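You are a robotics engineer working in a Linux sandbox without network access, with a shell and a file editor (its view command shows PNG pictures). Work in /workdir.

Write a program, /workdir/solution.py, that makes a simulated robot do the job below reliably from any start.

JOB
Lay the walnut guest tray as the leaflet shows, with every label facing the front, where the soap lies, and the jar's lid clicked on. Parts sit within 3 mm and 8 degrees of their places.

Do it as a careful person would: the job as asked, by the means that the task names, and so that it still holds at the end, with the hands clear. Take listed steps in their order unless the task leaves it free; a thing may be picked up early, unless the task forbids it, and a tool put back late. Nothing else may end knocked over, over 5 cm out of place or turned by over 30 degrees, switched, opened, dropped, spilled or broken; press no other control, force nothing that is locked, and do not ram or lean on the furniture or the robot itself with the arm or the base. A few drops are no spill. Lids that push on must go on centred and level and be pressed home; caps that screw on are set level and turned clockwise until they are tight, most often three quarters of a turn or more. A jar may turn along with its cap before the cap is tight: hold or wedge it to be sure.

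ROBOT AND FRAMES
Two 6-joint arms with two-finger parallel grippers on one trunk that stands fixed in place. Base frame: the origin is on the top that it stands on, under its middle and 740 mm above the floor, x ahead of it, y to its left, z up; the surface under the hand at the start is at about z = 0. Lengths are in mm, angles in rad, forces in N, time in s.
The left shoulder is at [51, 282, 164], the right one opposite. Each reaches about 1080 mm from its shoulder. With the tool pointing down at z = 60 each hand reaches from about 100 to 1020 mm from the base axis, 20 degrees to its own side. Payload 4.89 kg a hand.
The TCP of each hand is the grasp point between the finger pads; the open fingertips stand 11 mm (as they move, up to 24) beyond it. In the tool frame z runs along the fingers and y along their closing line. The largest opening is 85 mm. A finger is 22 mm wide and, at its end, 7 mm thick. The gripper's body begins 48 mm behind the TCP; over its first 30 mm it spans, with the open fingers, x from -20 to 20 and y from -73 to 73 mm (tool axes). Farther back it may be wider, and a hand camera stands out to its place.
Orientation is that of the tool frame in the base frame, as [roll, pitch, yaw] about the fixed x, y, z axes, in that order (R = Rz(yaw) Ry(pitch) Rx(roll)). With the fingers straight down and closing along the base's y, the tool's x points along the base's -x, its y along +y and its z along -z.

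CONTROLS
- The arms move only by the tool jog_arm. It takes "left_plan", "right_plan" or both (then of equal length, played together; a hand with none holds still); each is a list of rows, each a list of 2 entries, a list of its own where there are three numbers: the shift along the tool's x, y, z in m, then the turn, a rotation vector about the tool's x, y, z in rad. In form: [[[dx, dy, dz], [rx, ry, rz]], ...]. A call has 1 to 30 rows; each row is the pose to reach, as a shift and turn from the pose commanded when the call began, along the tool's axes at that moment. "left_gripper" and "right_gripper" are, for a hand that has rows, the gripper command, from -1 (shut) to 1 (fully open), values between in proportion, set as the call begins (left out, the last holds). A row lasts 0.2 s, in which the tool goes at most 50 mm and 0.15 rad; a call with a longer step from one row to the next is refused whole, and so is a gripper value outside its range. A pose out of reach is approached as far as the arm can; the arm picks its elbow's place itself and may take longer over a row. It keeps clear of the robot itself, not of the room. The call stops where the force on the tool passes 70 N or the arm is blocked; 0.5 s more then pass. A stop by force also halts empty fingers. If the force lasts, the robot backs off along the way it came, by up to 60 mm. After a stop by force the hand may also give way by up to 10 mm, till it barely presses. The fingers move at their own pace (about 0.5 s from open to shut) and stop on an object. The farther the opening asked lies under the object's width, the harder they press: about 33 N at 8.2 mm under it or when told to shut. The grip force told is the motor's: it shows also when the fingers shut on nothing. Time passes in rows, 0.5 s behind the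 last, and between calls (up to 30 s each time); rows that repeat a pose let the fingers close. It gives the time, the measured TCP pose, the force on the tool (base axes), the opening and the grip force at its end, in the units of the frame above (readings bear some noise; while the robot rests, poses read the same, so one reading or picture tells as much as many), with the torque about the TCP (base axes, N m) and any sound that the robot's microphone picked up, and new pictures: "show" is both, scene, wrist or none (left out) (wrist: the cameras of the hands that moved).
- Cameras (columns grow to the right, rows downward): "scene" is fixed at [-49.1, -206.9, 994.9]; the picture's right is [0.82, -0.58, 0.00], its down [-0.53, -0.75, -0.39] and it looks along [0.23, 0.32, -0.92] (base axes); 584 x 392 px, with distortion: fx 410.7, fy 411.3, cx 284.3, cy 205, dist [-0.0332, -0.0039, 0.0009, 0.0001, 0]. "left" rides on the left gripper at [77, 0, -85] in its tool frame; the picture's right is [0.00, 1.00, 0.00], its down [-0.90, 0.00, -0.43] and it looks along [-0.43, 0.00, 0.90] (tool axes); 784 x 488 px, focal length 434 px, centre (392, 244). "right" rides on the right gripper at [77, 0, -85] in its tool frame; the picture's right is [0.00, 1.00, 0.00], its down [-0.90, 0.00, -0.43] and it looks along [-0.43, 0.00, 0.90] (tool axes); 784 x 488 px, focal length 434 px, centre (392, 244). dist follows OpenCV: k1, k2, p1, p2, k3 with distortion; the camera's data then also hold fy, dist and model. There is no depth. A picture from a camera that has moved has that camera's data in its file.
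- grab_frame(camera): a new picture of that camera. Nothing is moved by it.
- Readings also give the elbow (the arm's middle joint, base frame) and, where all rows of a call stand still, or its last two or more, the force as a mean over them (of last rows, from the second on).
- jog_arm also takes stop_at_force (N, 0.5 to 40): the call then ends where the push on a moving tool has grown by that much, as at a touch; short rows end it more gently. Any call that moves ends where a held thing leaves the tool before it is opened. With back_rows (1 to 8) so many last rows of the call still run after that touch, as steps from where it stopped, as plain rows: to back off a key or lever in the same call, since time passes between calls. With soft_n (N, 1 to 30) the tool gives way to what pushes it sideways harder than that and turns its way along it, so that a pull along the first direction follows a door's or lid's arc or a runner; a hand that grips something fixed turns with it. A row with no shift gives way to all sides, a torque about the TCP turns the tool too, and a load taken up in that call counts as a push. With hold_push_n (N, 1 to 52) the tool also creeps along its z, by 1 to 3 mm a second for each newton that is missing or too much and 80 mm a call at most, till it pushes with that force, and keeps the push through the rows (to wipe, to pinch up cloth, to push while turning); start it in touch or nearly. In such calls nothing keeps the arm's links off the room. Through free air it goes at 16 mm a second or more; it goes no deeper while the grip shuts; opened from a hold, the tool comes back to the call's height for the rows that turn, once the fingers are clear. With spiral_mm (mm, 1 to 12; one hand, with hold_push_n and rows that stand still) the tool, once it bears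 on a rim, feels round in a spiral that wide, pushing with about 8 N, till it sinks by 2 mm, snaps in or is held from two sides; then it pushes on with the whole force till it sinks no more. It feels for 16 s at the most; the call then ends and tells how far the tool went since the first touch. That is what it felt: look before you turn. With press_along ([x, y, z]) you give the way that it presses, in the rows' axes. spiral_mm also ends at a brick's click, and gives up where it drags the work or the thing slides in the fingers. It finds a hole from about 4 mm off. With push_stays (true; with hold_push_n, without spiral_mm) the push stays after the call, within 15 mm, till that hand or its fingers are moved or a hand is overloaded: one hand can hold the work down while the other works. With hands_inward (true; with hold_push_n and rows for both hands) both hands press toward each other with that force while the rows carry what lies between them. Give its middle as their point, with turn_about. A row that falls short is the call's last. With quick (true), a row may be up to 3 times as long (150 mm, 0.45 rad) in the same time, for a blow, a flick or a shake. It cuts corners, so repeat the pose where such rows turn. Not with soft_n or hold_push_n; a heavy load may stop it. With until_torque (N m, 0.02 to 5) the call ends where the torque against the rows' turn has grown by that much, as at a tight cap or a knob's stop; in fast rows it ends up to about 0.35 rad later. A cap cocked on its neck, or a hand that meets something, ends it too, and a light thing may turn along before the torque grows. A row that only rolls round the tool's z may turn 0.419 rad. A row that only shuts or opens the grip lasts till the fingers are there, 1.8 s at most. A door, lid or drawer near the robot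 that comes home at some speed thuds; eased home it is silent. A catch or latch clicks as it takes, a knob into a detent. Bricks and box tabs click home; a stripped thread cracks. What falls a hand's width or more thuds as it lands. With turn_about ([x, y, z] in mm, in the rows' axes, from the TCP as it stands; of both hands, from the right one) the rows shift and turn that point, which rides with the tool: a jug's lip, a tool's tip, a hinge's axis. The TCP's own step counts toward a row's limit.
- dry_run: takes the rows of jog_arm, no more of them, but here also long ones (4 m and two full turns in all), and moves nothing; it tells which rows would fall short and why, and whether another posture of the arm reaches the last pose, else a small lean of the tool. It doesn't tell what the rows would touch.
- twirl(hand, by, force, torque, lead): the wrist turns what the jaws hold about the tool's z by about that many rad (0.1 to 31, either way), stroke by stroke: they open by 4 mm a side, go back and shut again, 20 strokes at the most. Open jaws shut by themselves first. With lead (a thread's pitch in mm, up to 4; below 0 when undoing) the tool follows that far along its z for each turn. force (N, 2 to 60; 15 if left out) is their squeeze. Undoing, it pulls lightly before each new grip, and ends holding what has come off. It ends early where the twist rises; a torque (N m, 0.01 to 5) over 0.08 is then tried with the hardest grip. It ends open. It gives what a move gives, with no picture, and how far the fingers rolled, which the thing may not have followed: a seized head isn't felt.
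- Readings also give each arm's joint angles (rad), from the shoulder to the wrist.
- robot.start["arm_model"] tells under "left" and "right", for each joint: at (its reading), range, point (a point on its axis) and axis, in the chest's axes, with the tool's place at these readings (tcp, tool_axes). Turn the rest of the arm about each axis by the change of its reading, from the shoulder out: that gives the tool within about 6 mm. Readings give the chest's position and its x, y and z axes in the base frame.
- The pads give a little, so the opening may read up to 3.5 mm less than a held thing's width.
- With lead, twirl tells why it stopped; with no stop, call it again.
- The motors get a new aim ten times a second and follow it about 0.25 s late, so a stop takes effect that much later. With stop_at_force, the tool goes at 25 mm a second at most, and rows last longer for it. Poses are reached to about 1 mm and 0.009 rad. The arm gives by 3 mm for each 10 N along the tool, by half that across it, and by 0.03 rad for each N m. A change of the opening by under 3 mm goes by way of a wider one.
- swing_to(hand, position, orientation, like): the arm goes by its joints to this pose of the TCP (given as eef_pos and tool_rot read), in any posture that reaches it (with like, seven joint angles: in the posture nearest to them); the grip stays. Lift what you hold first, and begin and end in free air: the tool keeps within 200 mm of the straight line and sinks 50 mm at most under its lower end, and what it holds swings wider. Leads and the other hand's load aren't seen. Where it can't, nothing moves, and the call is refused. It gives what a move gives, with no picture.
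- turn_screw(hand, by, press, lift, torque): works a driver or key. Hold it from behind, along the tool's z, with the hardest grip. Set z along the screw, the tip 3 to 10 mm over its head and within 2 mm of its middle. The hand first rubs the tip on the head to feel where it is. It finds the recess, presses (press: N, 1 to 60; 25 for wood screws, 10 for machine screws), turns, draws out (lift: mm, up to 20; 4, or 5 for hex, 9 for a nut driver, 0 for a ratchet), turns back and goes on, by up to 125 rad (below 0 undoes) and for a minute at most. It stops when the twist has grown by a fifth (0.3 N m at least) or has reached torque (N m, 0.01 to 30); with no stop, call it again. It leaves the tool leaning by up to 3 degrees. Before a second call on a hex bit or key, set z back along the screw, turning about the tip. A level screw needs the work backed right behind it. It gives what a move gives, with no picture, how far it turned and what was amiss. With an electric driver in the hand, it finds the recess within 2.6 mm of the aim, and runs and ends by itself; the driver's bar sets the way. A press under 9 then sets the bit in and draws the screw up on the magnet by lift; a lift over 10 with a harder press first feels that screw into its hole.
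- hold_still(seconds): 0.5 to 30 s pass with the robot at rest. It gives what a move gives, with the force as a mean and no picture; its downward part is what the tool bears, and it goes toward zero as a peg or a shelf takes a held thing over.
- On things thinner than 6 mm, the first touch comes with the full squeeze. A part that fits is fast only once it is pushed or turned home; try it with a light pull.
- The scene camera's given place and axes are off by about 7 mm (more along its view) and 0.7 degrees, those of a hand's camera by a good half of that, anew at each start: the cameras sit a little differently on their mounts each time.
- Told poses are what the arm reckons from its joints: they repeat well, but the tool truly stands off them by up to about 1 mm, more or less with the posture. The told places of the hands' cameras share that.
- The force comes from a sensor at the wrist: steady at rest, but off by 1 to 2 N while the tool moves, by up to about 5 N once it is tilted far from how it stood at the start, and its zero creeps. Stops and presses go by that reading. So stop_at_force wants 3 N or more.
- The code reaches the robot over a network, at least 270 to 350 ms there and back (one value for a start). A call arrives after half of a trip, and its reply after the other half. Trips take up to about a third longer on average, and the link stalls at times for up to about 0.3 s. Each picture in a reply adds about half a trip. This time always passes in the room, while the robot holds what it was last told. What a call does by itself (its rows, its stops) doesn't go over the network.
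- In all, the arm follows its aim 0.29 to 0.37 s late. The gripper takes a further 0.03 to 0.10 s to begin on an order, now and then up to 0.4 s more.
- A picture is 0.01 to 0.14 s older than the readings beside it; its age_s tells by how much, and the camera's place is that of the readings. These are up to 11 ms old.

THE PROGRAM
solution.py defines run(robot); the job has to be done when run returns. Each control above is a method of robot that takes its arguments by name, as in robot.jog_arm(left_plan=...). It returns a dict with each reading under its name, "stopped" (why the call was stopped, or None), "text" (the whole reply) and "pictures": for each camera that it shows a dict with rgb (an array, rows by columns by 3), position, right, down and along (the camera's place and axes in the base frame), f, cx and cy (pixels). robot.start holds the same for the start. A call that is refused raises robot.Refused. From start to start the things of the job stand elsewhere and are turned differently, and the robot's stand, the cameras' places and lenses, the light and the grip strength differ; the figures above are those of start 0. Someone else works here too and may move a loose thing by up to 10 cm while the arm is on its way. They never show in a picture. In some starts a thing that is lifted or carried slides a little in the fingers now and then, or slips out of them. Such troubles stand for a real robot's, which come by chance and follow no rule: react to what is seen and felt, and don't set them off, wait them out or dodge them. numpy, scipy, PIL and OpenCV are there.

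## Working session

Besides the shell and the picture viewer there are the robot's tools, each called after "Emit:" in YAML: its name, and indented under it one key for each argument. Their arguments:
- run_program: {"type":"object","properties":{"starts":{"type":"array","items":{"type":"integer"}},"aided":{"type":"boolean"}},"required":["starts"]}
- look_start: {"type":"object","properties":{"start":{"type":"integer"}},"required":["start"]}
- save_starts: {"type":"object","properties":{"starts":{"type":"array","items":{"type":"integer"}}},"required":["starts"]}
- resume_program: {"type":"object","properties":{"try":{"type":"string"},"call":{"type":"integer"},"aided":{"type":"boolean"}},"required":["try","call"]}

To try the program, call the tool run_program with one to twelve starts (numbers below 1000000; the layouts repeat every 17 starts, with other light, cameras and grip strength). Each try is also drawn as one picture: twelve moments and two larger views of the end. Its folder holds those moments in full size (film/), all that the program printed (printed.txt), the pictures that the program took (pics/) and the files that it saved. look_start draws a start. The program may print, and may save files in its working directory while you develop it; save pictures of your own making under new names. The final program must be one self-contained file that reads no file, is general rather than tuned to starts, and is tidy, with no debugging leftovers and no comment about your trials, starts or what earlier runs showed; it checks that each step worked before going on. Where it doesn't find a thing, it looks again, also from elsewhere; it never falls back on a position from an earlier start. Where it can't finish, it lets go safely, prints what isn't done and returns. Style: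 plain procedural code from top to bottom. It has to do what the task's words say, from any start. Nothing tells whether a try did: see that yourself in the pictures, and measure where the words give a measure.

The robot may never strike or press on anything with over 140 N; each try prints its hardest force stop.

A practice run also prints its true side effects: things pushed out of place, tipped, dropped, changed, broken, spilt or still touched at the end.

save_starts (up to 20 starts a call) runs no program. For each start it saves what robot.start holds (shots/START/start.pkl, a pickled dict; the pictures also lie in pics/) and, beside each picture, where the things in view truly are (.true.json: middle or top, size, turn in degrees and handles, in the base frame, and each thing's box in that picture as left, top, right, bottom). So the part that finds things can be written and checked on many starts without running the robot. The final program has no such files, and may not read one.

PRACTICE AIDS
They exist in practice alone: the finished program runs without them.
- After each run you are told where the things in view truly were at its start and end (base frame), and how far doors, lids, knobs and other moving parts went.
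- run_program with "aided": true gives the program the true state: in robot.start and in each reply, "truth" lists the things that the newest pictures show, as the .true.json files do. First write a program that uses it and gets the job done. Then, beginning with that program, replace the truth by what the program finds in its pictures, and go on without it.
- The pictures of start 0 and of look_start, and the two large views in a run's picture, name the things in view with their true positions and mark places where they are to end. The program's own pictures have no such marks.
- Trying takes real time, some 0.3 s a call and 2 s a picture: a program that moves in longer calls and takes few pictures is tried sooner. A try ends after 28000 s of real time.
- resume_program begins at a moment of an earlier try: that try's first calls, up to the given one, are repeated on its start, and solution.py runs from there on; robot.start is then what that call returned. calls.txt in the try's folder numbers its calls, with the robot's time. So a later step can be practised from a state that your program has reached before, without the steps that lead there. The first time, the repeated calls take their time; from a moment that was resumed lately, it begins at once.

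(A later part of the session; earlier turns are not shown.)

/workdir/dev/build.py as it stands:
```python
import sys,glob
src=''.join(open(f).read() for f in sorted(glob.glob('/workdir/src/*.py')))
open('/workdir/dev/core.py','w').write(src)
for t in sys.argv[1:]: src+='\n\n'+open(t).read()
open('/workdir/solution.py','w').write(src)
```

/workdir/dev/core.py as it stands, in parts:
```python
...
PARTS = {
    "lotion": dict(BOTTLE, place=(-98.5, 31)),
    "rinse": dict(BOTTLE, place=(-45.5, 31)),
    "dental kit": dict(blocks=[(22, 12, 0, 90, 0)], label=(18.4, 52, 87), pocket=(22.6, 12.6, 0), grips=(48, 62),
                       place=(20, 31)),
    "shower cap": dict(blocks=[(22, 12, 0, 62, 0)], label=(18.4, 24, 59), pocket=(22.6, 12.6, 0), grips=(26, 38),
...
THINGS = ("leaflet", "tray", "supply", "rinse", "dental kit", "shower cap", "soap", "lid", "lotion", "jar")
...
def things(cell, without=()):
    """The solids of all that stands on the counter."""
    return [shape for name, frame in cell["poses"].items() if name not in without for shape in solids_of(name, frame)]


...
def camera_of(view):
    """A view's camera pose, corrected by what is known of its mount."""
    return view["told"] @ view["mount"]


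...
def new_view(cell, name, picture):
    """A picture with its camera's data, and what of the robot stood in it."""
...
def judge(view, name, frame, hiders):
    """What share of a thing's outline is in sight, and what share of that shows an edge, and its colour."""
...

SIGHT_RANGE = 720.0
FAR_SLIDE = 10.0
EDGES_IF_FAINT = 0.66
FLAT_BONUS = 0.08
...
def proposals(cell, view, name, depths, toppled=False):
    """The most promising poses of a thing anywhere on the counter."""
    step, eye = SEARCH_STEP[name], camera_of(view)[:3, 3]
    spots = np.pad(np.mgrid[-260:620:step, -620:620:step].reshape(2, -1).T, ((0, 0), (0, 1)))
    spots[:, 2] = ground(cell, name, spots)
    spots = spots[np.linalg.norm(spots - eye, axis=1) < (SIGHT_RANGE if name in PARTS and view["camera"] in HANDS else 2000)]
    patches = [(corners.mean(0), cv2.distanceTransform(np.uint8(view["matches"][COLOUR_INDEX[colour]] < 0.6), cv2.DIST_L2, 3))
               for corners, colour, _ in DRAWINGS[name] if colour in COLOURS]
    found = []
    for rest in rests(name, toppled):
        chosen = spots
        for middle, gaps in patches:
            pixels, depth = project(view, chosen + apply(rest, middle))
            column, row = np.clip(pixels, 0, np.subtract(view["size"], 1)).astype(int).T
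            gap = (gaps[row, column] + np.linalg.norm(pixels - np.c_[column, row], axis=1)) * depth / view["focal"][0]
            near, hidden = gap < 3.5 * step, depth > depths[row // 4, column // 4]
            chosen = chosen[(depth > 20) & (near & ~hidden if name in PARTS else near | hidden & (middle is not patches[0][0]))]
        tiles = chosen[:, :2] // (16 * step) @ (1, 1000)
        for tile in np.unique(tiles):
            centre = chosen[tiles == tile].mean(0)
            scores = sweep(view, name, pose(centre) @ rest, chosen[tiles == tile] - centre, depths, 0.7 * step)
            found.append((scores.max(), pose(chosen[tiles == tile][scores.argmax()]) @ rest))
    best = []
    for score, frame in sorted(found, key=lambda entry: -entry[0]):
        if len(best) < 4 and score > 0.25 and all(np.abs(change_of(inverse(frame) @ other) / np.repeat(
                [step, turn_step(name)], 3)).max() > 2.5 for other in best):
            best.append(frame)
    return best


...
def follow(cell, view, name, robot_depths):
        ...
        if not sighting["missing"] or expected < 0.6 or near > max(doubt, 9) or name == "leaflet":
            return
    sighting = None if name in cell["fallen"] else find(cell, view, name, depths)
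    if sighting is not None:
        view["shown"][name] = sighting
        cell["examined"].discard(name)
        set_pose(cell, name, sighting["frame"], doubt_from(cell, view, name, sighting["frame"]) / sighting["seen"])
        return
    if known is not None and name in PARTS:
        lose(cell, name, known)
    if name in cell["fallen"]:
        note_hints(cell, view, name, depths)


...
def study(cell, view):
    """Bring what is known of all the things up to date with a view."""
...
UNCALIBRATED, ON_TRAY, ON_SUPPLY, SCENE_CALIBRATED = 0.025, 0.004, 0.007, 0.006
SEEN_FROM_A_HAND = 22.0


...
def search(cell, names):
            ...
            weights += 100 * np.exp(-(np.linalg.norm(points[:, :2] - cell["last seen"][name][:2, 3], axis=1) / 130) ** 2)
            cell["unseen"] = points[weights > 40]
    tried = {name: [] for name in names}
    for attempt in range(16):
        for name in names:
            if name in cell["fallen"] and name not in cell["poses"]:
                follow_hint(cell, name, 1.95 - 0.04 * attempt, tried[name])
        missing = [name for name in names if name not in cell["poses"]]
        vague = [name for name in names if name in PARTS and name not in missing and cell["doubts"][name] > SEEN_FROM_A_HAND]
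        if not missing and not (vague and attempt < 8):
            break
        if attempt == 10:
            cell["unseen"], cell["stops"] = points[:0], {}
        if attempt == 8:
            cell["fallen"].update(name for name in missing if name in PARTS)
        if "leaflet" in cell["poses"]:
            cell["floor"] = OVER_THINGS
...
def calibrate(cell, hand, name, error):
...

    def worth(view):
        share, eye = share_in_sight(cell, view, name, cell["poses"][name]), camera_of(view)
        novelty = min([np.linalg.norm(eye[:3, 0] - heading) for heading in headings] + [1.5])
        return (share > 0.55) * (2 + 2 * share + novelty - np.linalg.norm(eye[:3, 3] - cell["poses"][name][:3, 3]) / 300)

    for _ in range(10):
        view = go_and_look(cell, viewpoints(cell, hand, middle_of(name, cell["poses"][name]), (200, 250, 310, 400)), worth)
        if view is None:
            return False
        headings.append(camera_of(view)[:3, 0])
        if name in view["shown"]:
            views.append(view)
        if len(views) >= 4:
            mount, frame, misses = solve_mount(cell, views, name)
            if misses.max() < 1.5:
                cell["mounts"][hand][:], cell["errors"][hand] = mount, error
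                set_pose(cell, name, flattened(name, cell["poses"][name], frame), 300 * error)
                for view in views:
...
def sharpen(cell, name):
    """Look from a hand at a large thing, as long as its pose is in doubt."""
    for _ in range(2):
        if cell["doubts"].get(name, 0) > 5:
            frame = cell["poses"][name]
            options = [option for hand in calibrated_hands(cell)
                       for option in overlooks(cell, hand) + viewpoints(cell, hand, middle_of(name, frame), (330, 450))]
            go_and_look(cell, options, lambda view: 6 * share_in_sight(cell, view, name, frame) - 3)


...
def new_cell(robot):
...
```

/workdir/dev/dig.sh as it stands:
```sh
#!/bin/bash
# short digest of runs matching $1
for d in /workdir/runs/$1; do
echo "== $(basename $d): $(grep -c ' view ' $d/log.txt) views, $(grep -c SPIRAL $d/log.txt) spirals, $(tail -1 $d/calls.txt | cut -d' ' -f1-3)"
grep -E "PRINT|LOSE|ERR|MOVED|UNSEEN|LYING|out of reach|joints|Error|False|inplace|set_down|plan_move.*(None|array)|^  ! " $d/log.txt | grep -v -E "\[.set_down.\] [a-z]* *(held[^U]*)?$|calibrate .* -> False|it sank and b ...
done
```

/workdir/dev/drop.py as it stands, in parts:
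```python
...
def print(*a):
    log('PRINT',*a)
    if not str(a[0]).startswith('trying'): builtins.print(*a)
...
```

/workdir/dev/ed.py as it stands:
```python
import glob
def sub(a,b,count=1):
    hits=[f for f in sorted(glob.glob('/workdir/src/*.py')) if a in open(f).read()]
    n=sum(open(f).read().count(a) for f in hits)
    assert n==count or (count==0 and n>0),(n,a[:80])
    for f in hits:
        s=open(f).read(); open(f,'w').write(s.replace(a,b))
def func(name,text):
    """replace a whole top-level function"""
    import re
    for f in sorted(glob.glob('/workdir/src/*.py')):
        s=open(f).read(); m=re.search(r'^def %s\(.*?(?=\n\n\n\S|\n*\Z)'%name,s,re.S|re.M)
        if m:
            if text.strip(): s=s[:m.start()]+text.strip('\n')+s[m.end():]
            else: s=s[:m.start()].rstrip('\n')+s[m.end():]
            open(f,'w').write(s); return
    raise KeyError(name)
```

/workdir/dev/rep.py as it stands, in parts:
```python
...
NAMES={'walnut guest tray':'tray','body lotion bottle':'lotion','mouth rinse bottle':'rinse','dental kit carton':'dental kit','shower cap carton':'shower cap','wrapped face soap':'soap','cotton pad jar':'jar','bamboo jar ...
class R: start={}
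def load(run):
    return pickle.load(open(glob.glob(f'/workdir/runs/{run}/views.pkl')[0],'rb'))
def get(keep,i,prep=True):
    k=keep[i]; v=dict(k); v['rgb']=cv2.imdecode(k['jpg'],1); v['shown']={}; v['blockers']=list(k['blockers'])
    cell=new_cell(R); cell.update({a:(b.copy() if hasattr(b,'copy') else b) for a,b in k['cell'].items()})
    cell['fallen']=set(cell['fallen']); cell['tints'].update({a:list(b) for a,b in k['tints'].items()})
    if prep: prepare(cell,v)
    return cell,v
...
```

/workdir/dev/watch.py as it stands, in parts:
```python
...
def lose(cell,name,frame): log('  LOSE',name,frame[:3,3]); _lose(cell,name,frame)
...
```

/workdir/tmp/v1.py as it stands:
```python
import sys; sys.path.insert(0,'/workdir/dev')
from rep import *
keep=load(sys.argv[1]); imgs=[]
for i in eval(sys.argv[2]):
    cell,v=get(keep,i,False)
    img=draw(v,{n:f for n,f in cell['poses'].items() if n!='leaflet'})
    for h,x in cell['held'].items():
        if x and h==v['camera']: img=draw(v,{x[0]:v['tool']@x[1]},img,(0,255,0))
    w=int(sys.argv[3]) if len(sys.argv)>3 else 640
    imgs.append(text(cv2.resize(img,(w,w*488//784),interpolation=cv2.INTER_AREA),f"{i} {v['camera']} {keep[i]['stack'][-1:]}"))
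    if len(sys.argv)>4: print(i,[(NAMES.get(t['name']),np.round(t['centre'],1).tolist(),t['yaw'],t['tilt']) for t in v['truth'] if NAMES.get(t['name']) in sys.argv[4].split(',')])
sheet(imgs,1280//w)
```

Emit:
run_program:
  starts: [154]
  aided: true

```text
start 154: the program ran to its end; ended at 30 s after 9 calls; force stops 0; side effects: none; picture: runs/035_start154/film.png
truly, at the start (base frame, mm): walnut guest tray middle [132.0, -162.0, 11.0], turned -82.0 degrees; body lotion bottle middle [33.0, 263.0, 41.0], turned 6.0 degrees; mouth rinse bottle middle [293.0, -40.0, 41.0], turned -67.0 degrees; dental kit carton middle [317.0, 41.0, 45.0], turned 129.0 degrees; shower cap carton middle [288.0, 116.0, 31.0], turned 26.0 degrees; wrapped face soap middle [124.0, 285.0, 19.0], turned -90.0 degrees; cotton pad jar middle [126.0, 180.0, 27.0], turned -90.0 degrees; bamboo jar lid middle [126.0, 90.0, 13.0], turned -90.0 degrees; guest tray leaflet middle [486.0, 30.0, 133.0], turned -92.0 degrees
truly, at the end (base frame, mm): walnut guest tray middle [132.0, -162.0, 11.0], turned -82.0 degrees; body lotion bottle middle [33.0, 263.0, 41.0], turned 6.0 degrees; mouth rinse bottle middle [293.0, -40.0, 41.0], turned -67.0 degrees; dental kit carton middle [317.0, 41.0, 45.0], turned 129.0 degrees; shower cap carton middle [288.0, 116.0, 31.0], turned 26.0 degrees; wrapped face soap middle [124.0, 285.0, 19.0], turned -90.0 degrees; cotton pad jar middle [126.0, 180.0, 27.0], turned -90.0 degrees; bamboo jar lid middle [126.0, 90.0, 13.0], turned -90.0 degrees; guest tray leaflet middle [486.0, 30.0, 133.0], turned -92.0 degrees
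0.5529637306444499
6 [ 0.51  0.31  0.    0.87  3.95 -1.19 -2.31] [229.0, 69.9, 543.8] 12.8 []
6 [ 0.5   0.22  0.    0.89  3.48 -0.8  -2.  ] [135.6, 34.0, 698.6] 15.0 []
5 [ 0.5   0.16  0.    0.89  3.1  -0.5  -1.75] [116.6, -6.4, 813.8] 17.0 []
6 [ 0.5   0.07  0.    0.89  2.67 -0.15 -1.45] [149.8, -54.3, 904.6] 19.1 []
6 [ 0.5   0.    0.    0.89  2.29  0.21 -1.11] [210.0, -85.5, 922.8] 21.2 []
5 [ 0.51 -0.07  0.    0.9   1.9   0.52 -0.89] [253.5, -81.3, 883.9] 23.2 []
6 [ 0.5  -0.14  0.    0.9   1.45  0.86 -0.6 ] [271.7, -28.3, 795.6] 25.3 []
6 [ 0.51 -0.23  0.    0.89  0.97  1.27 -0.26] [230.6, 89.3, 697.9] 27.5 []
5 [ 0.51 -0.3   0.    0.9   0.6   1.57  0.  ] [166.1, 207.9, 651.6] 29.6 []
True
```

```bash
cd /workdir && python dev/build.py dev/watch.py; dev/dig.sh "029_start1{58,62,69}" 150 12 2>/dev/null; for s in 158 162 169 153 167; do dev/dig.sh "029_start$s" 150 14; done
```

```text
== 029_start1{58,62,69}:  views,  spirals, 
== 029_start158: 114 views, 1 spirals, 497 1295.7 s
plan_move rinse -> ('rinse', 'left', 3.71, 'tilt', 0.8, array([300., -55.,   0.])) | call 92 clock 237.1 cpu 2
plan_move rinse -> ('rinse', 'left', 3.57, 'tilt', 0.8, array([300., -55.,   0.])) | call 102 clock 264.8 cpu 2
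set_down left -> True | call 125 clock 318.0 cpu 1
PRINT trying again: there is no clear way to the place of the soap
set_down right -> True | call 255 clock 595.6 cpu 1
LOSE soap [301.59 -54.37 116.2 ]
PRINT trying again: the soap slipped out of the fingers
! 342 818.3 ['stopped in row 5 (right hand): the held thing left the tool; the commanded pose is now the measured one']
LOSE jar [110.56 181.04 115.6 ]
PRINT trying again: the jar slipped out of the fingers
plan_move jar -> ('jar', 'right', 0.98, 'tilt', 1.57, array([311.5 , -35.08,  22.5 ])) | call 355 clock 860.7 cpu 157
plan_move jar -> ('jar', 'right', 0.98, 'tilt', 1.57, array([311.5 , -35.08,  22.5 ])) | call 365 clock 913.8 cpu 153
set_down right -> True | call 384 clock 984.6 cpu 0
plan_move jar -> ('jar', 'left', 3.06, 'tilt', 0.8, array([300., -55.,   0.])) | call 384 clock 984.6 cpu 19
== 029_start162: 147 views, 0 spirals, 641 1698.0 s
PRINT trying again: the lotion has slid too far in the fingers
set_down right -> True | call 112 clock 305.0 cpu 1
plan_move soap -> ('soap', 'right', 2.33, 'tilt', 0.3, array([315., -40.,   0.])) | call 249 clock 584.1 cpu 2
plan_move soap -> ('soap', 'right', 2.33, 'tilt', 0.3, array([315., -40.,   0.])) | call 255 clock 601.9 cpu 2
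set_down right -> True | call 278 clock 652.8 cpu 1
! 295 688.9 ['stopped in row 4 (right hand): the held thing left the tool; the commanded pose is now the measured one']
LOSE soap [ 254.46 -233.42   49.31]
PRINT trying again: the soap slipped out of the fingers
LOSE jar [134.22 176.86 115.7 ]
PRINT trying again: the jar slipped out of the fingers
LOSE lid [143.96 100.55   4.  ]
plan_move jar -> ('jar', 'right', 3.53, 'tilt', 0.8, array([315., -40.,   0.])) | call 401 clock 951.5 cpu 16
plan_move jar -> ('jar', 'right', 4.08, 'tilt', 0.8, array([360., 245.,   0.])) | call 407 clock 991.5 cpu 19
set_down right -> True | call 425 clock 1052.1 cpu 1
== 029_start169: 92 views, 1 spirals, 417 1061.1 s
plan_move shower cap -> ('shower cap', 'right', 2.15, 'tilt', 0.3, array([-30., 215.,   0.])) | call 179 clock 451.2 cpu 2
plan_move shower cap -> ('shower cap', 'right', 2.15, 'tilt', 0.3, array([-30., 215.,   0.])) | call 188 clock 479.2 cpu 2
view 46  r ['set_down'] sushsolija ERR supply 7/3
set_down right -> True | call 217 clock 559.6 cpu 4
plan_move soap -> ('soap', 'right', 2.36, 'tilt', 0.3, array([345., 245.,   0.])) | call 252 clock 650.8 cpu 2
view 52  r ['examine'] susoja MOVED supply[ 9. -0. -0.]
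plan_move soap -> ('soap', 'right', 2.45, 'tilt', 0.3, array([-30., 215.,   0.])) | call 265 clock 697.0 cpu 2
set_down right -> True | call 289 clock 749.4 cpu 1
== 029_start153: 96 views, 0 spirals, 407 980.4 s
plan_move soap -> ('soap', 'right', 2.45, 'tilt', 0.3, array([-30., 200.,   0.])) | call 215 clock 504.9 cpu 2
plan_move soap -> ('soap', 'right', 2.45, 'tilt', 0.3, array([-30., 200.,   0.])) | call 224 clock 530.5 cpu 2
set_down right -> True | call 251 clock 595.3 cpu 2
! 271 653.0 ['heard: thud', 'stopped in row 19 (left hand): the held thing left the tool; the commanded pose is now the measured one']
LOSE soap [282.15 -47.17 233.3 ]
PRINT trying again: the soap slipped out of the fingers
view 69  r ['examine'] lesuja ERR supply 5/2
== 029_start167: 85 views, 1 spirals, 390 956.9 s
plan_move soap -> ('soap', 'right', 2.42, 'tilt', 0.3, array([270., 380.,   0.])) | call 220 clock 516.8 cpu 2
plan_move soap -> ('soap', 'right', 2.42, 'tilt', 0.3, array([270., 380.,   0.])) | call 237 clock 580.2 cpu 2
set_down right -> True | call 263 clock 647.0 cpu 3
```

Emit:
run_program:
  starts: [154,156,172,174,176,178,180,183,185,188]
  aided: true

```text
start 154: the program ran to its end; ended at 1087 s after 459 calls; force stops 0; side effects: none; picture: runs/036_start154/film.png
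truly, at the start (base frame, mm): walnut guest tray middle [132.0, -162.0, 11.0], turned -82.0 degrees; body lotion bottle middle [33.0, 263.0, 41.0], turned 6.0 degrees; mouth rinse bottle middle [293.0, -40.0, 41.0], turned -67.0 degrees; dental kit carton middle [317.0, 41.0, 45.0], turned 129.0 degrees; shower cap carton middle [288.0, 116.0, 31.0], turned 26.0 degrees; wrapped face soap middle [124.0, 285.0, 19.0], turned -90.0 degrees; cotton pad jar middle [126.0, 180.0, 27.0], turned -90.0 degrees; bamboo jar lid middle [126.0, 90.0, 13.0], turned -90.0 degrees; guest tray leaflet middle [486.0, 30.0, 133.0], turned -92.0 degrees
truly, at the end (base frame, mm): walnut guest tray middle [132.0, -162.0, 11.0], turned -82.0 degrees; body lotion bottle middle [149.0, -61.0, 47.0], turned -83.0 degrees; mouth rinse bottle middle [157.0, -113.0, 47.0], turned -82.0 degrees; dental kit carton middle [165.0, -178.0, 51.0], turned -83.0 degrees; shower cap carton middle [175.0, -247.0, 37.0], turned -82.0 degrees; wrapped face soap middle [109.0, -220.0, 21.0], turned -83.0 degrees; cotton pad jar middle [95.0, -96.0, 29.0], turned 72.0 degrees; bamboo jar lid middle [95.0, -96.0, 55.0], turned 174.0 degrees
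The guest tray is laid.

start 156: the program ran to its end; ended at 869 s after 390 calls; force stops 0; side effects: none; picture: runs/036_start156/film.png
truly, at the start (base frame, mm): walnut guest tray middle [167.0, -161.0, 11.0], turned -92.0 degrees; body lotion bottle middle [-20.0, 264.0, 41.0], turned -84.0 degrees; mouth rinse bottle middle [369.0, 212.0, 41.0], turned 126.0 degrees; dental kit carton middle [211.0, 377.0, 45.0], turned -164.0 degrees; shower cap carton middle [330.0, 334.0, 31.0], turned -89.0 degrees; wrapped face soap middle [141.0, 260.0, 19.0], turned -107.0 degrees; cotton pad jar middle [125.0, 176.0, 27.0], turned -90.0 degrees; bamboo jar lid middle [126.0, 86.0, 13.0], turned -90.0 degrees; guest tray leaflet middle [408.0, -105.0, 133.0], turned -107.0 degrees; white supply tray middle [159.0, 187.0, 7.0], turned -90.0 degrees
truly, at the end (base frame, mm): walnut guest tray middle [167.0, -160.0, 11.0], turned -92.0 degrees; body lotion bottle middle [202.0, -64.0, 47.0], turned -92.0 degrees; mouth rinse bottle middle [200.0, -116.0, 47.0], turned -92.0 degrees; dental kit carton middle [197.0, -181.0, 51.0], turned -92.0 degrees; shower cap carton middle [195.0, -252.0, 37.0], turned -92.0 degrees; wrapped face soap middle [134.0, -214.0, 21.0], turned -92.0 degrees; cotton pad jar middle [143.0, -89.0, 29.0], turned 102.0 degrees; bamboo jar lid middle [143.0, -89.0, 54.0], turned -99.0 degrees
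The guest tray is laid.

start 172: the program ran to its end; ended at 1153 s after 471 calls; force stops 0; side effects: none; picture: runs/036_start172/film.png
truly, at the start (base frame, mm): walnut guest tray middle [191.0, -200.0, 11.0], turned -93.0 degrees; body lotion bottle middle [288.0, 246.0, 41.0], turned 55.0 degrees; mouth rinse bottle middle [212.0, 77.0, 45.0], turned -12.0 degrees; dental kit carton middle [379.0, 384.0, 45.0], turned -52.0 degrees; shower cap carton middle [126.0, 7.0, 31.0], turned 164.0 degrees; wrapped face soap middle [153.0, 267.0, 19.0], turned -102.0 degrees; cotton pad jar middle [134.0, 164.0, 27.0], turned -102.0 degrees; bamboo jar lid middle [101.0, 93.0, 13.0], turned -151.0 degrees; guest tray leaflet middle [491.0, -28.0, 133.0], turned -88.0 degrees; white supply tray middle [170.0, 167.0, 7.0], turned -102.0 degrees
truly, at the end (base frame, mm): walnut guest tray middle [191.0, -200.0, 11.0], turned -93.0 degrees; body lotion bottle middle [227.0, -104.0, 47.0], turned -93.0 degrees; mouth rinse bottle middle [224.0, -156.0, 47.0], turned -93.0 degrees; dental kit carton middle [221.0, -221.0, 51.0], turned -93.0 degrees; shower cap carton middle [218.0, -292.0, 37.0], turned -93.0 degrees; wrapped face soap middle [158.0, -254.0, 21.0], turned -93.0 degrees; cotton pad jar middle [167.0, -129.0, 29.0], turned -140.0 degrees; bamboo jar lid middle [167.0, -129.0, 55.0], turned 40.0 degrees
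The guest tray is laid.

start 174: the program ran to its end; ended at 802 s after 333 calls; force stops 0; side effects: none; picture: runs/036_start174/film.png
truly, at the start (base frame, mm): walnut guest tray middle [135.0, -176.0, 11.0], turned -79.0 degrees; body lotion bottle middle [298.0, 137.0, 41.0], turned 16.0 degrees; mouth rinse bottle middle [301.0, -141.0, 41.0], turned -173.0 degrees; dental kit carton middle [-31.0, 111.0, 45.0], turned -120.0 degrees; shower cap carton middle [282.0, 21.0, 31.0], turned 6.0 degrees; wrapped face soap middle [122.0, 199.0, 19.0], turned -53.0 degrees; cotton pad jar middle [125.0, 103.0, 27.0], turned 0.0 degrees; bamboo jar lid middle [126.0, 40.0, 13.0], turned -90.0 degrees; guest tray leaflet middle [470.0, 25.0, 133.0], turned -81.0 degrees; white supply tray middle [160.0, 140.0, 7.0], turned -90.0 degrees
truly, at the end (base frame, mm): walnut guest tray middle [135.0, -175.0, 11.0], turned -79.0 degrees; body lotion bottle middle [146.0, -73.0, 47.0], turned -79.0 degrees; mouth rinse bottle middle [156.0, -125.0, 47.0], turned -78.0 degrees; dental kit carton middle [168.0, -188.0, 51.0], turned -79.0 degrees; shower cap carton middle [181.0, -257.0, 37.0], turned -78.0 degrees; wrapped face soap middle [116.0, -235.0, 21.0], turned -79.0 degrees; cotton pad jar middle [94.0, -110.0, 29.0], turned 114.0 degrees; bamboo jar lid middle [94.0, -110.0, 54.0], turned -44.0 degrees
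The guest tray is laid.

start 176: the program ran to its end; ended at 1501 s after 609 calls; force stops 0; side effects: none; picture: runs/036_start176/film.png
truly, at the start (base frame, mm): walnut guest tray middle [175.0, -166.0, 11.0], turned -32.0 degrees; body lotion bottle middle [-54.0, 203.0, 41.0], turned -66.0 degrees; mouth rinse bottle middle [371.0, 243.0, 41.0], turned -155.0 degrees; dental kit carton middle [312.0, 159.0, 45.0], turned 19.0 degrees; shower cap carton middle [214.0, 198.0, 35.0], turned 171.0 degrees; wrapped face soap middle [129.0, 271.0, 19.0], turned -94.0 degrees; cotton pad jar middle [124.0, 167.0, 27.0], turned -94.0 degrees; bamboo jar lid middle [118.0, 77.0, 13.0], turned -94.0 degrees; guest tray leaflet middle [478.0, -81.0, 133.0], turned -98.0 degrees
truly, at the end (base frame, mm): walnut guest tray middle [174.0, -166.0, 11.0], turned -32.0 degrees; body lotion bottle middle [107.0, -88.0, 47.0], turned -32.0 degrees; mouth rinse bottle middle [152.0, -116.0, 47.0], turned -32.0 degrees; dental kit carton middle [207.0, -150.0, 51.0], turned -32.0 degrees; shower cap carton middle [267.0, -187.0, 37.0], turned -31.0 degrees; wrapped face soap middle [205.0, -220.0, 21.0], turned -32.0 degrees; cotton pad jar middle [99.0, -152.0, 29.0], turned -16.0 degrees; bamboo jar lid middle [99.0, -152.0, 55.0], turned 95.0 degrees
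while recovering: the lid slipped out of the fingers
The guest tray is laid.

start 178: the program ran to its end; ended at 1084 s after 437 calls; force stops 0; side effects: none; picture: runs/036_start178/film.png
truly, at the start (base frame, mm): walnut guest tray middle [143.0, -151.0, 11.0], turned -96.0 degrees; body lotion bottle middle [-35.0, 142.0, 41.0], turned -158.0 degrees; mouth rinse bottle middle [270.0, -51.0, 41.0], turned -22.0 degrees; dental kit carton middle [249.0, 136.0, 45.0], turned 10.0 degrees; shower cap carton middle [360.0, 211.0, 31.0], turned 105.0 degrees; wrapped face soap middle [105.0, 262.0, 19.0], turned -89.0 degrees; cotton pad jar middle [109.0, 157.0, 27.0], turned -89.0 degrees; bamboo jar lid middle [111.0, 67.0, 13.0], turned -89.0 degrees; guest tray leaflet middle [461.0, -105.0, 133.0], turned -82.0 degrees
truly, at the end (base frame, mm): walnut guest tray middle [143.0, -151.0, 11.0], turned -96.0 degrees; body lotion bottle middle [185.0, -57.0, 47.0], turned -98.0 degrees; mouth rinse bottle middle [179.0, -109.0, 47.0], turned -96.0 degrees; dental kit carton middle [172.0, -174.0, 51.0], turned -96.0 degrees; shower cap carton middle [164.0, -243.0, 37.0], turned -96.0 degrees; wrapped face soap middle [106.0, -203.0, 21.0], turned -96.0 degrees; cotton pad jar middle [124.0, -77.0, 29.0], turned 62.0 degrees; bamboo jar lid middle [124.0, -77.0, 55.0], turned 137.0 degrees
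The guest tray is laid.

start 180: the program ran to its end; ended at 931 s after 387 calls; force stops 0; side effects: none; picture: runs/036_start180/film.png
truly, at the start (base frame, mm): walnut guest tray middle [128.0, -107.0, 11.0], turned -89.0 degrees; body lotion bottle middle [28.0, 127.0, 41.0], turned -35.0 degrees; mouth rinse bottle middle [356.0, 88.0, 41.0], turned 143.0 degrees; dental kit carton middle [-37.0, 108.0, 45.0], turned 49.0 degrees; shower cap carton middle [283.0, -123.0, 31.0], turned 89.0 degrees; wrapped face soap middle [124.0, 285.0, 19.0], turned -90.0 degrees; cotton pad jar middle [109.0, 198.0, 27.0], turned 153.0 degrees; bamboo jar lid middle [126.0, 90.0, 13.0], turned -90.0 degrees; guest tray leaflet middle [497.0, -125.0, 133.0], turned -91.0 degrees
truly, at the end (base frame, mm): walnut guest tray middle [128.0, -107.0, 11.0], turned -89.0 degrees; body lotion bottle middle [159.0, -8.0, 47.0], turned -89.0 degrees; mouth rinse bottle middle [159.0, -61.0, 47.0], turned -89.0 degrees; dental kit carton middle [160.0, -127.0, 51.0], turned -89.0 degrees; shower cap carton middle [161.0, -196.0, 37.0], turned -89.0 degrees; wrapped face soap middle [97.0, -162.0, 21.0], turned -89.0 degrees; cotton pad jar middle [100.0, -36.0, 29.0], turned 161.0 degrees; bamboo jar lid middle [100.0, -36.0, 54.0], turned -150.0 degrees
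The guest tray is laid.

start 183: the program ran to its end; ended at 948 s after 394 calls; force stops 0; side effects: none; picture: runs/036_start183/film.png
truly, at the start (base frame, mm): walnut guest tray middle [108.0, -180.0, 11.0], turned -85.0 degrees; body lotion bottle middle [309.0, 302.0, 41.0], turned 177.0 degrees; mouth rinse bottle middle [385.0, 114.0, 41.0], turned -121.0 degrees; dental kit carton middle [15.0, 116.0, 45.0], turned 156.0 degrees; shower cap carton middle [221.0, -136.0, 31.0], turned 107.0 degrees; wrapped face soap middle [124.0, 235.0, 19.0], turned -90.0 degrees; cotton pad jar middle [134.0, 119.0, 27.0], turned -10.0 degrees; bamboo jar lid middle [126.0, 40.0, 13.0], turned -90.0 degrees; guest tray leaflet middle [421.0, -149.0, 133.0], turned -94.0 degrees
truly, at the end (base frame, mm): walnut guest tray middle [105.0, -181.0, 11.0], turned -85.0 degrees; body lotion bottle middle [127.0, -81.0, 47.0], turned -85.0 degrees; mouth rinse bottle middle [132.0, -134.0, 47.0], turned -84.0 degrees; dental kit carton middle [137.0, -198.0, 51.0], turned -84.0 degrees; shower cap carton middle [144.0, -267.0, 37.0], turned -85.0 degrees; wrapped face soap middle [80.0, -238.0, 21.0], turned -84.0 degrees; cotton pad jar middle [70.0, -113.0, 29.0], turned 146.0 degrees; bamboo jar lid middle [70.0, -113.0, 54.0], turned 117.0 degrees
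The guest tray is laid.

start 185: the program ran to its end; ended at 881 s after 364 calls; force stops 0; side effects: none; picture: runs/036_start185/film.png
truly, at the start (base frame, mm): walnut guest tray middle [153.0, -187.0, 11.0], turned 77.0 degrees; body lotion bottle middle [-26.0, 114.0, 41.0], turned -140.0 degrees; mouth rinse bottle middle [197.0, 150.0, 45.0], turned 83.0 degrees; dental kit carton middle [307.0, 119.0, 45.0], turned -58.0 degrees; shower cap carton middle [385.0, 231.0, 31.0], turned 154.0 degrees; cotton pad jar middle [122.0, 175.0, 27.0], turned -89.0 degrees; bamboo jar lid middle [124.0, 85.0, 13.0], turned -89.0 degrees; guest tray leaflet middle [493.0, -49.0, 133.0], turned -95.0 degrees
truly, at the end (base frame, mm): walnut guest tray middle [149.0, -190.0, 11.0], turned 77.0 degrees; body lotion bottle middle [97.0, -278.0, 47.0], turned 77.0 degrees; mouth rinse bottle middle [110.0, -226.0, 47.0], turned 77.0 degrees; dental kit carton middle [124.0, -163.0, 51.0], turned 77.0 degrees; shower cap carton middle [141.0, -95.0, 37.0], turned 77.0 degrees; wrapped face soap middle [192.0, -143.0, 21.0], turned 78.0 degrees; cotton pad jar middle [161.0, -266.0, 29.0], turned -53.0 degrees; bamboo jar lid middle [161.0, -266.0, 54.0], turned -119.0 degrees
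The guest tray is laid.

start 188: the program ran to its end; ended at 912 s after 393 calls; force stops 0; side effects: none; picture: runs/036_start188/film.png
truly, at the start (base frame, mm): walnut guest tray middle [132.0, -162.0, 11.0], turned -82.0 degrees; body lotion bottle middle [33.0, 263.0, 41.0], turned 6.0 degrees; mouth rinse bottle middle [293.0, -40.0, 41.0], turned -67.0 degrees; dental kit carton middle [317.0, 41.0, 45.0], turned 129.0 degrees; shower cap carton middle [288.0, 116.0, 31.0], turned 26.0 degrees; cotton pad jar middle [126.0, 180.0, 27.0], turned -90.0 degrees; bamboo jar lid middle [126.0, 90.0, 13.0], turned -90.0 degrees; guest tray leaflet middle [486.0, 30.0, 133.0], turned -92.0 degrees
truly, at the end (base frame, mm): walnut guest tray middle [132.0, -162.0, 11.0], turned -82.0 degrees; body lotion bottle middle [149.0, -60.0, 47.0], turned -82.0 degrees; mouth rinse bottle middle [156.0, -113.0, 47.0], turned -82.0 degrees; dental kit carton middle [165.0, -177.0, 51.0], turned -82.0 degrees; shower cap carton middle [174.0, -247.0, 37.0], turned -82.0 degrees; wrapped face soap middle [109.0, -221.0, 21.0], turned -82.0 degrees; cotton pad jar middle [94.0, -95.0, 29.0], turned -95.0 degrees; bamboo jar lid middle [94.0, -95.0, 54.0], turned 32.0 degrees
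The guest tray is laid.
```

```bash
cd /workdir && for s in 154 172 176 178 183 185; do dev/dig.sh "036_start$s" 140 22; done | grep -v "set_down .* True"
```

```text
== 036_start154: 101 views, 0 spirals, 459 1087.1 s
view 10 again l ['calibrate'] trri ERR rinse 7/2
view 11  s ['overview'] letrsurideshsoliloja ERR rinse 7/2
view 11 again s ['overview'] letrsurideshsoliloja ERR rinse 7/2
view 13  l ['sharpen'] letrsurideshsoliloja ERR rinse 7/2
PRINT trying again: the lotion has slid too far in the fingers
! 220 518.6 ['heard: thud', 'stopped in row 18 (left hand): the held thing left the tool; the commanded pose is now the measured one']
LOSE shower cap [ 179.18 -242.96  116.5 ]
PRINT trying again: the shower cap slipped out of the fingers
plan_move soap -> ('soap', 'right', 2.38, 'tilt', 0.3, array([285., -55.,   0.])) | call 264 clock 613.6 cpu 2
plan_move soap -> ('soap', 'right', 2.38, 'tilt', 0.3, array([285., -55.,   0.])) | call 284 clock 685.3 cpu 2
LOSE soap [286.16 -54.44   0.  ]
PRINT trying again: the soap has been moved
== 036_start172: 111 views, 1 spirals, 471 1153.3 s
view 0  s ['survey'] lesuridesolo +leaflet[490. -35.   0.] +supply[-174.  435.    0.] +rinse[214.  69.   0.] +dental kit[378. 377.   0.] +so
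view 8  l ['calibrate'] trsh MOVED tray[-14.  -0.   0.] ERR tray 14/7
view 9  l ['calibrate'] tr MOVED tray[20.  0. -0.]
view 11  l ['calibrate'] tr MOVED tray[  1. -15.   0.]
LOSE soap [152.55 258.91   0.  ]
view 17  r ['examine'] loja ERR jar 8/2
view 18  r ['examine'] trrisoliloja +soap[148. 266.  -0.] ERR rinse 11/3 ERR soap 5/2 ERR jar 10/2 ERR lid 10/3
view 19  r ['examine'] desoloja ERR soap 6/2 ERR jar 9/2
view 21  r ['examine'] risoliloja ERR jar 6/2 ERR lid 6/2
LOSE lid [96.11 90.27  0.  ]
view 30  r ['examine'] shsoja MOVED jar[2. 9. 0.] ERR jar 8/2
LOSE rinse [207.67  72.33   0.  ]
view 34  r ['examine'] shsoja ERR soap 7/2 ERR jar 8/2
view 35  r ['examine'] trrishli ERR lid 8/2
view 36  r ['examine'] rija ERR jar 4/1
view 37  r ['take'] rija ERR jar 4/1
view 49  l ['examine'] shsolija MOVED lid[6. 7. 0.] ERR jar 4/1
view 50  l ['examine'] shja ERR jar 4/1
plan_move soap -> ('soap', 'right', 2.2, 'tilt', 0.0, array([330., 365.,   0.])) | call 248 clock 591.5 cpu 1
LOSE soap [153.37 273.6    0.  ]
LOSE lid [100.33  96.84   0.  ]
LOSE soap [150.83 269.12   0.  ]
== 036_start176: 131 views, 0 spirals, 609 1501.0 s
PRINT trying again: the shower cap has slid too far in the fingers
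plan_move soap -> ('soap', 'right', 2.44, 'tilt', 0.3, array([-30., 185.,   0.])) | call 236 clock 547.4 cpu 1
LOSE soap [129.68 272.5    4.  ]
plan_move soap -> ('soap', 'right', 2.41, 'tilt', 0.3, array([-30., 185.,   0.])) | call 273 clock 668.3 cpu 2
! 322 788.7 ['stopped in row 5 (left hand): the held thing left the tool; the commanded pose is now the measured one']
LOSE soap [-30.48 185.35 116.11]
PRINT trying again: the soap slipped out of the fingers
plan_move soap -> ('soap', 'left', 0.95, 'tilt', 1.3, array([-17.01, 192.5 ,  18.  ])) | call 335 clock 820.6 cpu 11
plan_move soap -> ('soap', 'left', 0.95, 'tilt', 1.3, array([-17.01, 192.5 ,  18.  ])) | call 342 clock 856.3 cpu 12
LOSE soap [-70.51 183.57  18.  ]
PRINT trying again: the soap has been moved
plan_move soap -> ('soap', 'left', 3.56, 'tilt', 0.8, array([360., 245.,   0.])) | call 360 clock 908.8 cpu 2
plan_move soap -> ('soap', 'left', 3.56, 'tilt', 0.8, array([360., 245.,   0.])) | call 367 clock 937.1 cpu 2
view 90  r ['examine'] suja MOVED supply[-1. -9.  0.] ERR supply 10/2
view 91  r ['examine'] suja MOVED supply[1. 9. 0.]
view 103  r ['put_in_place']  held[-0.  0.  0.]UNSEEN
PRINT trying again: the lid does not show between the fingers
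! 497 1238.5 ['stopped in row 19 (right hand): the held thing left the tool; the commanded pose is now the measured one']
LOSE lid [-12.44 164.93 117.93]
== 036_start178: 102 views, 0 spirals, 437 1083.4 s
view 6 again r ['calibrate'] trlilo ERR lid 8/2
view 6 again r ['calibrate'] trli ERR lid 8/2
view 10  l ['calibrate'] trsulilo ERR lid 8/2 ERR supply 408/28
view 10 again l ['calibrate'] trsulilo ERR lid 7/2 ERR supply 408/28
view 11  s ['overview'] letrridesh MOVED rinse[-9. 17.  0.]
view 11 again s ['overview'] letrridesh MOVED rinse[  6. -17.   0.]
view 12  r ['sharpen'] letrrishli ERR lid 7/2
view 16  l ['examine'] desoliloja MOVED lid[11. -8.  0.] ERR jar 8/2 ERR lid 6/2
view 19  l ['put_in_place'] lotrlija MOVED lid[-8.  6.  0.] held[ 0.  -0.4  0.6] ERR jar 6/2
view 21  l [] trlija ERR jar 6/2
view 23  r ['examine'] ridelija ERR jar 6/2 ERR lid 8/2
view 24  r ['take'] trrideli ERR lid 8/2
view 29  l ['examine'] deshsoja MOVED soap[-9.  2.  0.]
view 36  l ['examine'] shsoja ERR soap 7/2 ERR jar 10/2
plan_move soap -> ('soap', 'right', 2.28, 'tilt', 0.3, array([330., 215.,   0.])) | call 201 clock 479.4 cpu 1
LOSE soap [101.18 265.1    0.  ]
view 44  r ['examine'] solija MOVED jar[9. 2. 0.] +soap[104. 264.   0.]
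view 45  r ['examine'] ja ERR jar 5/1
LOSE soap [103.97 264.27   0.  ]
LOSE soap [103.97 264.27   0.  ]
view 47  r ['examine'] lija MOVED jar[-9.  4.  0.]
view 52  r ['examine'] solija MOVED jar[ 8. -1.  0.]
== 036_start183: 93 views, 1 spirals, 394 948.2 s
plan_move soap -> ('soap', 'right', 2.25, 'tilt', 0.0, array([345., 200.,   0.])) | call 201 clock 486.6 cpu 1
plan_move soap -> ('soap', 'right', 2.24, 'tilt', 0.0, array([345., 200.,   0.])) | call 209 clock 512.5 cpu 1
LOSE lid [125.05  39.3    4.  ]
LOSE lid [126.17  39.53   4.  ]
PRINT trying again: the lid has been moved
== 036_start185: 80 views, 2 spirals, 364 880.6 s
plan_move lotion -> ('lotion', 'left', 1.97, 'tilt', 0.0, array([315., -10.,   0.])) | call 65 clock 186.4 cpu 2
```

```bash
cd /workdir && cat > tmp/t18.py <<'EOF'
import sys,json; sys.path.insert(0,'/workdir/dev')
from rep import *
S=sorted(int(x) for x in os.listdir('shots')); S=S[int(sys.argv[1])::2]; T={}
for s in sorted(int(x) for x in os.listdir('shots')):
    for p in glob.glob(f'shots/{s}/pics/*.true.json'):
        d=json.load(open(p)); d=d if isinstance(d,list) else d.get('things',d)
        for t in d:
            if NAMES.get(t['name']): T.setdefault(s%17,{})[NAMES[t['name']]]=np.array(t['centre'])
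miss={}
for s in S:
    R.start=pickle.load(open(f'shots/{s}/start.pkl','rb')); cell=new_cell(R)
    v=study(cell,new_view(cell,'scene',R.start['pictures']['scene']))
    for n in THINGS:
        if n not in cell['poses']: miss[n]=miss.get(n,0)+1; continue
        if n not in T[s%17]: continue
        e=np.linalg.norm(cell['poses'][n][:2,3]-T[s%17][n][:2])
        if e>45: print(s,s%17,n,cell['poses'][n][:3,3].round(),'true',T[s%17][n],np.array(judge(v,n,v['shown'][n]['fitted'],things(cell,[n]))))
print(len(S),miss)
EOF
(timeout 550 python tmp/t18.py 0 > tmp/o1.txt 2>&1 & timeout 550 python tmp/t18.py 1 > tmp/o2.txt 2>&1; wait; cat tmp/o1.txt tmp/o2.txt); python tmp/v1.py 036_start172 "[1,12]" 640; cp tmp/a.png tmp/b.png;  python tmp/v1.py 036_start178 "[1,12]" 640; python -c "
import cv2,numpy as np
cv2.imwrite('tmp/a.png',np.vstack([cv2.imread('tmp/b.png'),cv2.imread('tmp/a.png')]))"
```

```text
221 0 supply [-254. -304.    0.] true [160. 190.   7.] [0.58 0.98 0.86]
225 4 supply [-242. -220.    0.] true [160. 140.   7.] [0.79 0.9  0.74]
253 15 supply [-235. -309.    0.] true [156. 186.   7.] [0.66 1.   0.86]
50 {'jar': 28, 'rinse': 6, 'soap': 23, 'lotion': 17, 'dental kit': 3, 'tray': 4, 'lid': 6, 'supply': 3, 'shower cap': 2}
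5 5 supply [-186.  175.    0.] true [143. 194.   7.] [0.44 1.   0.94]
208 4 supply [-248. -343.    0.] true [160. 140.   7.] [0.69 0.98 0.87]
214 10 supply [-234. -299.    0.] true [160. 190.   7.] [0.61 0.98 0.96]
214 10 lotion [ 93. 274.   0.] true [ 28. 127.  41.] [0.47 0.8  0.46]
218 14 supply [-236. -322.    0.] true [164. 176.   7.] [0.58 0.99 0.91]
49 {'soap': 19, 'jar': 21, 'dental kit': 3, 'tray': 1, 'rinse': 5, 'lotion': 18, 'shower cap': 1}
```

View /workdir/tmp/a.png

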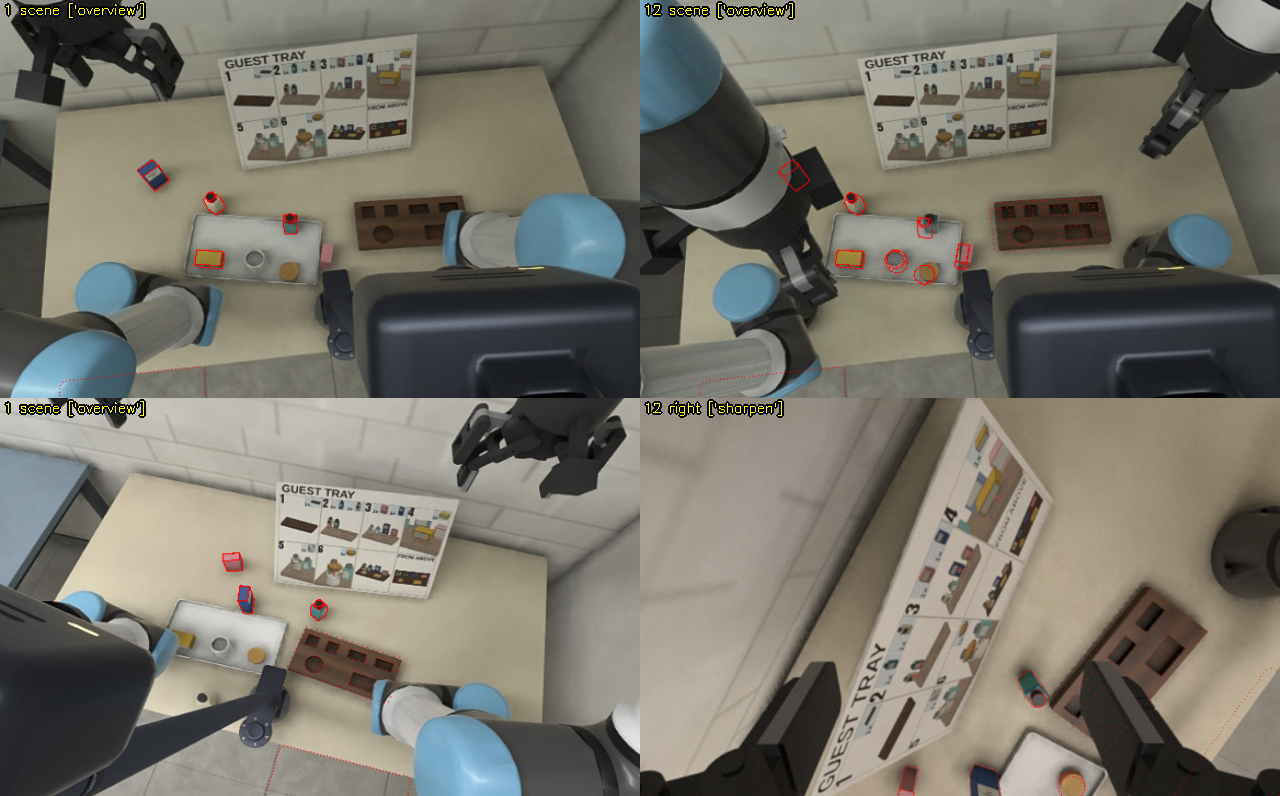

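```bash
cd /workdir && python - <<'EOF'
import sys; sys.path.insert(0,'dev')
from ed import *
sub('''np.mgrid[-260:620:step, -620:620:step]''','''np.mgrid[(-260 if name in PARTS else 0):620:step, -620:620:step]''')
sub('''    if known is not None and name in PARTS:
        lose(cell, name, known)''','''    if known is not None and (name in PARTS or (name == "supply" and doubt > SEEN_FROM_A_HAND > near)):
        lose(cell, name, known)''')
sub('''vague = [name for name in names if name in PARTS and name not in missing and cell["doubts"][name] > SEEN_FROM_A_HAND]''',
'''vague = [name for name in names if name not in missing + ["leaflet"] and cell["doubts"][name] > SEEN_FROM_A_HAND]''')
sub('''        if view is None:
            return False
        headings.append(camera_of(view)[:3, 0])''','''        if view is None or name not in cell["poses"]:
            return False
        headings.append(camera_of(view)[:3, 0])''')
sub('''        if cell["doubts"].get(name, 0) > 5:''','''        if name in cell["poses"] and cell["doubts"][name] > 5:''')
sub('''SEEN_FROM_A_HAND = 22.0
''','')
sub('''SIGHT_RANGE = 720.0
''','''SIGHT_RANGE = 720.0
SEEN_FROM_A_HAND = 22.0
''')
EOF
python dev/build.py dev/watch.py; grep -n -B3 -A1 "LOSE" runs/036_start183/log.txt | cut -c1-120;  grep -n -B2 -A3 "LOSE soap" runs/036_start176/log.txt | cut -c1-120 | head -40;  grep -n -B2 -A6 "LOSE soap" runs/036_start154/log.txt | cut -c1-120 | head -40
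```

```text
125-      view 63  l ['examine'] suli
126-      view 64  l ['examine'] 
127-      view 65  l ['examine'] su
128:  LOSE lid [125.05  39.3    4.  ]
129-      view 66  l ['examine'] su
--
134- examine lid left ->  | call 325 clock 774.8 cpu 18
135- plan_move lid -> ('lid', 'right', 1.64, 'tilt', 0.3, '') | call 325 clock 774.8 cpu 2
136-      view 71  r ['take'] suli
137:  LOSE lid [126.17  39.53   4.  ]
138-      view 72  r ['take'] 
103-      view 51  r ['examine'] suja
104-      view 52  r ['examine'] suja
105:  LOSE soap [129.68 272.5    4.  ]
106-      view 53  r ['examine'] sulija
107-      view 54  r ['examine'] suja
108-      view 55  r ['examine'] suja
--
125-      view 65  l ['take'] so
126-  ! 322 788.7 ['stopped in row 5 (left hand): the held thing left the tool; the commanded pose is now the measured o
127:  LOSE soap [-30.48 185.35 116.11]
128-PRINT trying again: the soap slipped out of the fingers
129- recover ->  | call 322 clock 788.7 cpu 0
130-      view 66  l [] sulija
--
138- plan_move soap -> ('soap', 'left', 0.95, 'tilt', 1.3, array([-17.01, 192.5 ,  18.  ])) | call 342 clock 856.3 cpu 1
139-      view 72  l ['take'] so
140:  LOSE soap [-70.51 183.57  18.  ]
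141-      view 73  l ['take'] 
142-PRINT trying again: the soap has been moved
143- recover ->  | call 349 clock 883.2 cpu 0
126- plan_move soap -> ('soap', 'left', 1.15, 'tilt', 0.0, '') | call 307 clock 731.2 cpu 0
127-      view 64  l ['take'] so
128:  LOSE soap [286.16 -54.44   0.  ]
129-      view 65  l ['take'] 
130-PRINT trying again: the soap has been moved
131- recover ->  | call 317 clock 759.9 cpu 0
132-      view 66  l [] 
133-      view 67  l [] li
134-      view 68  l [] sulija
```

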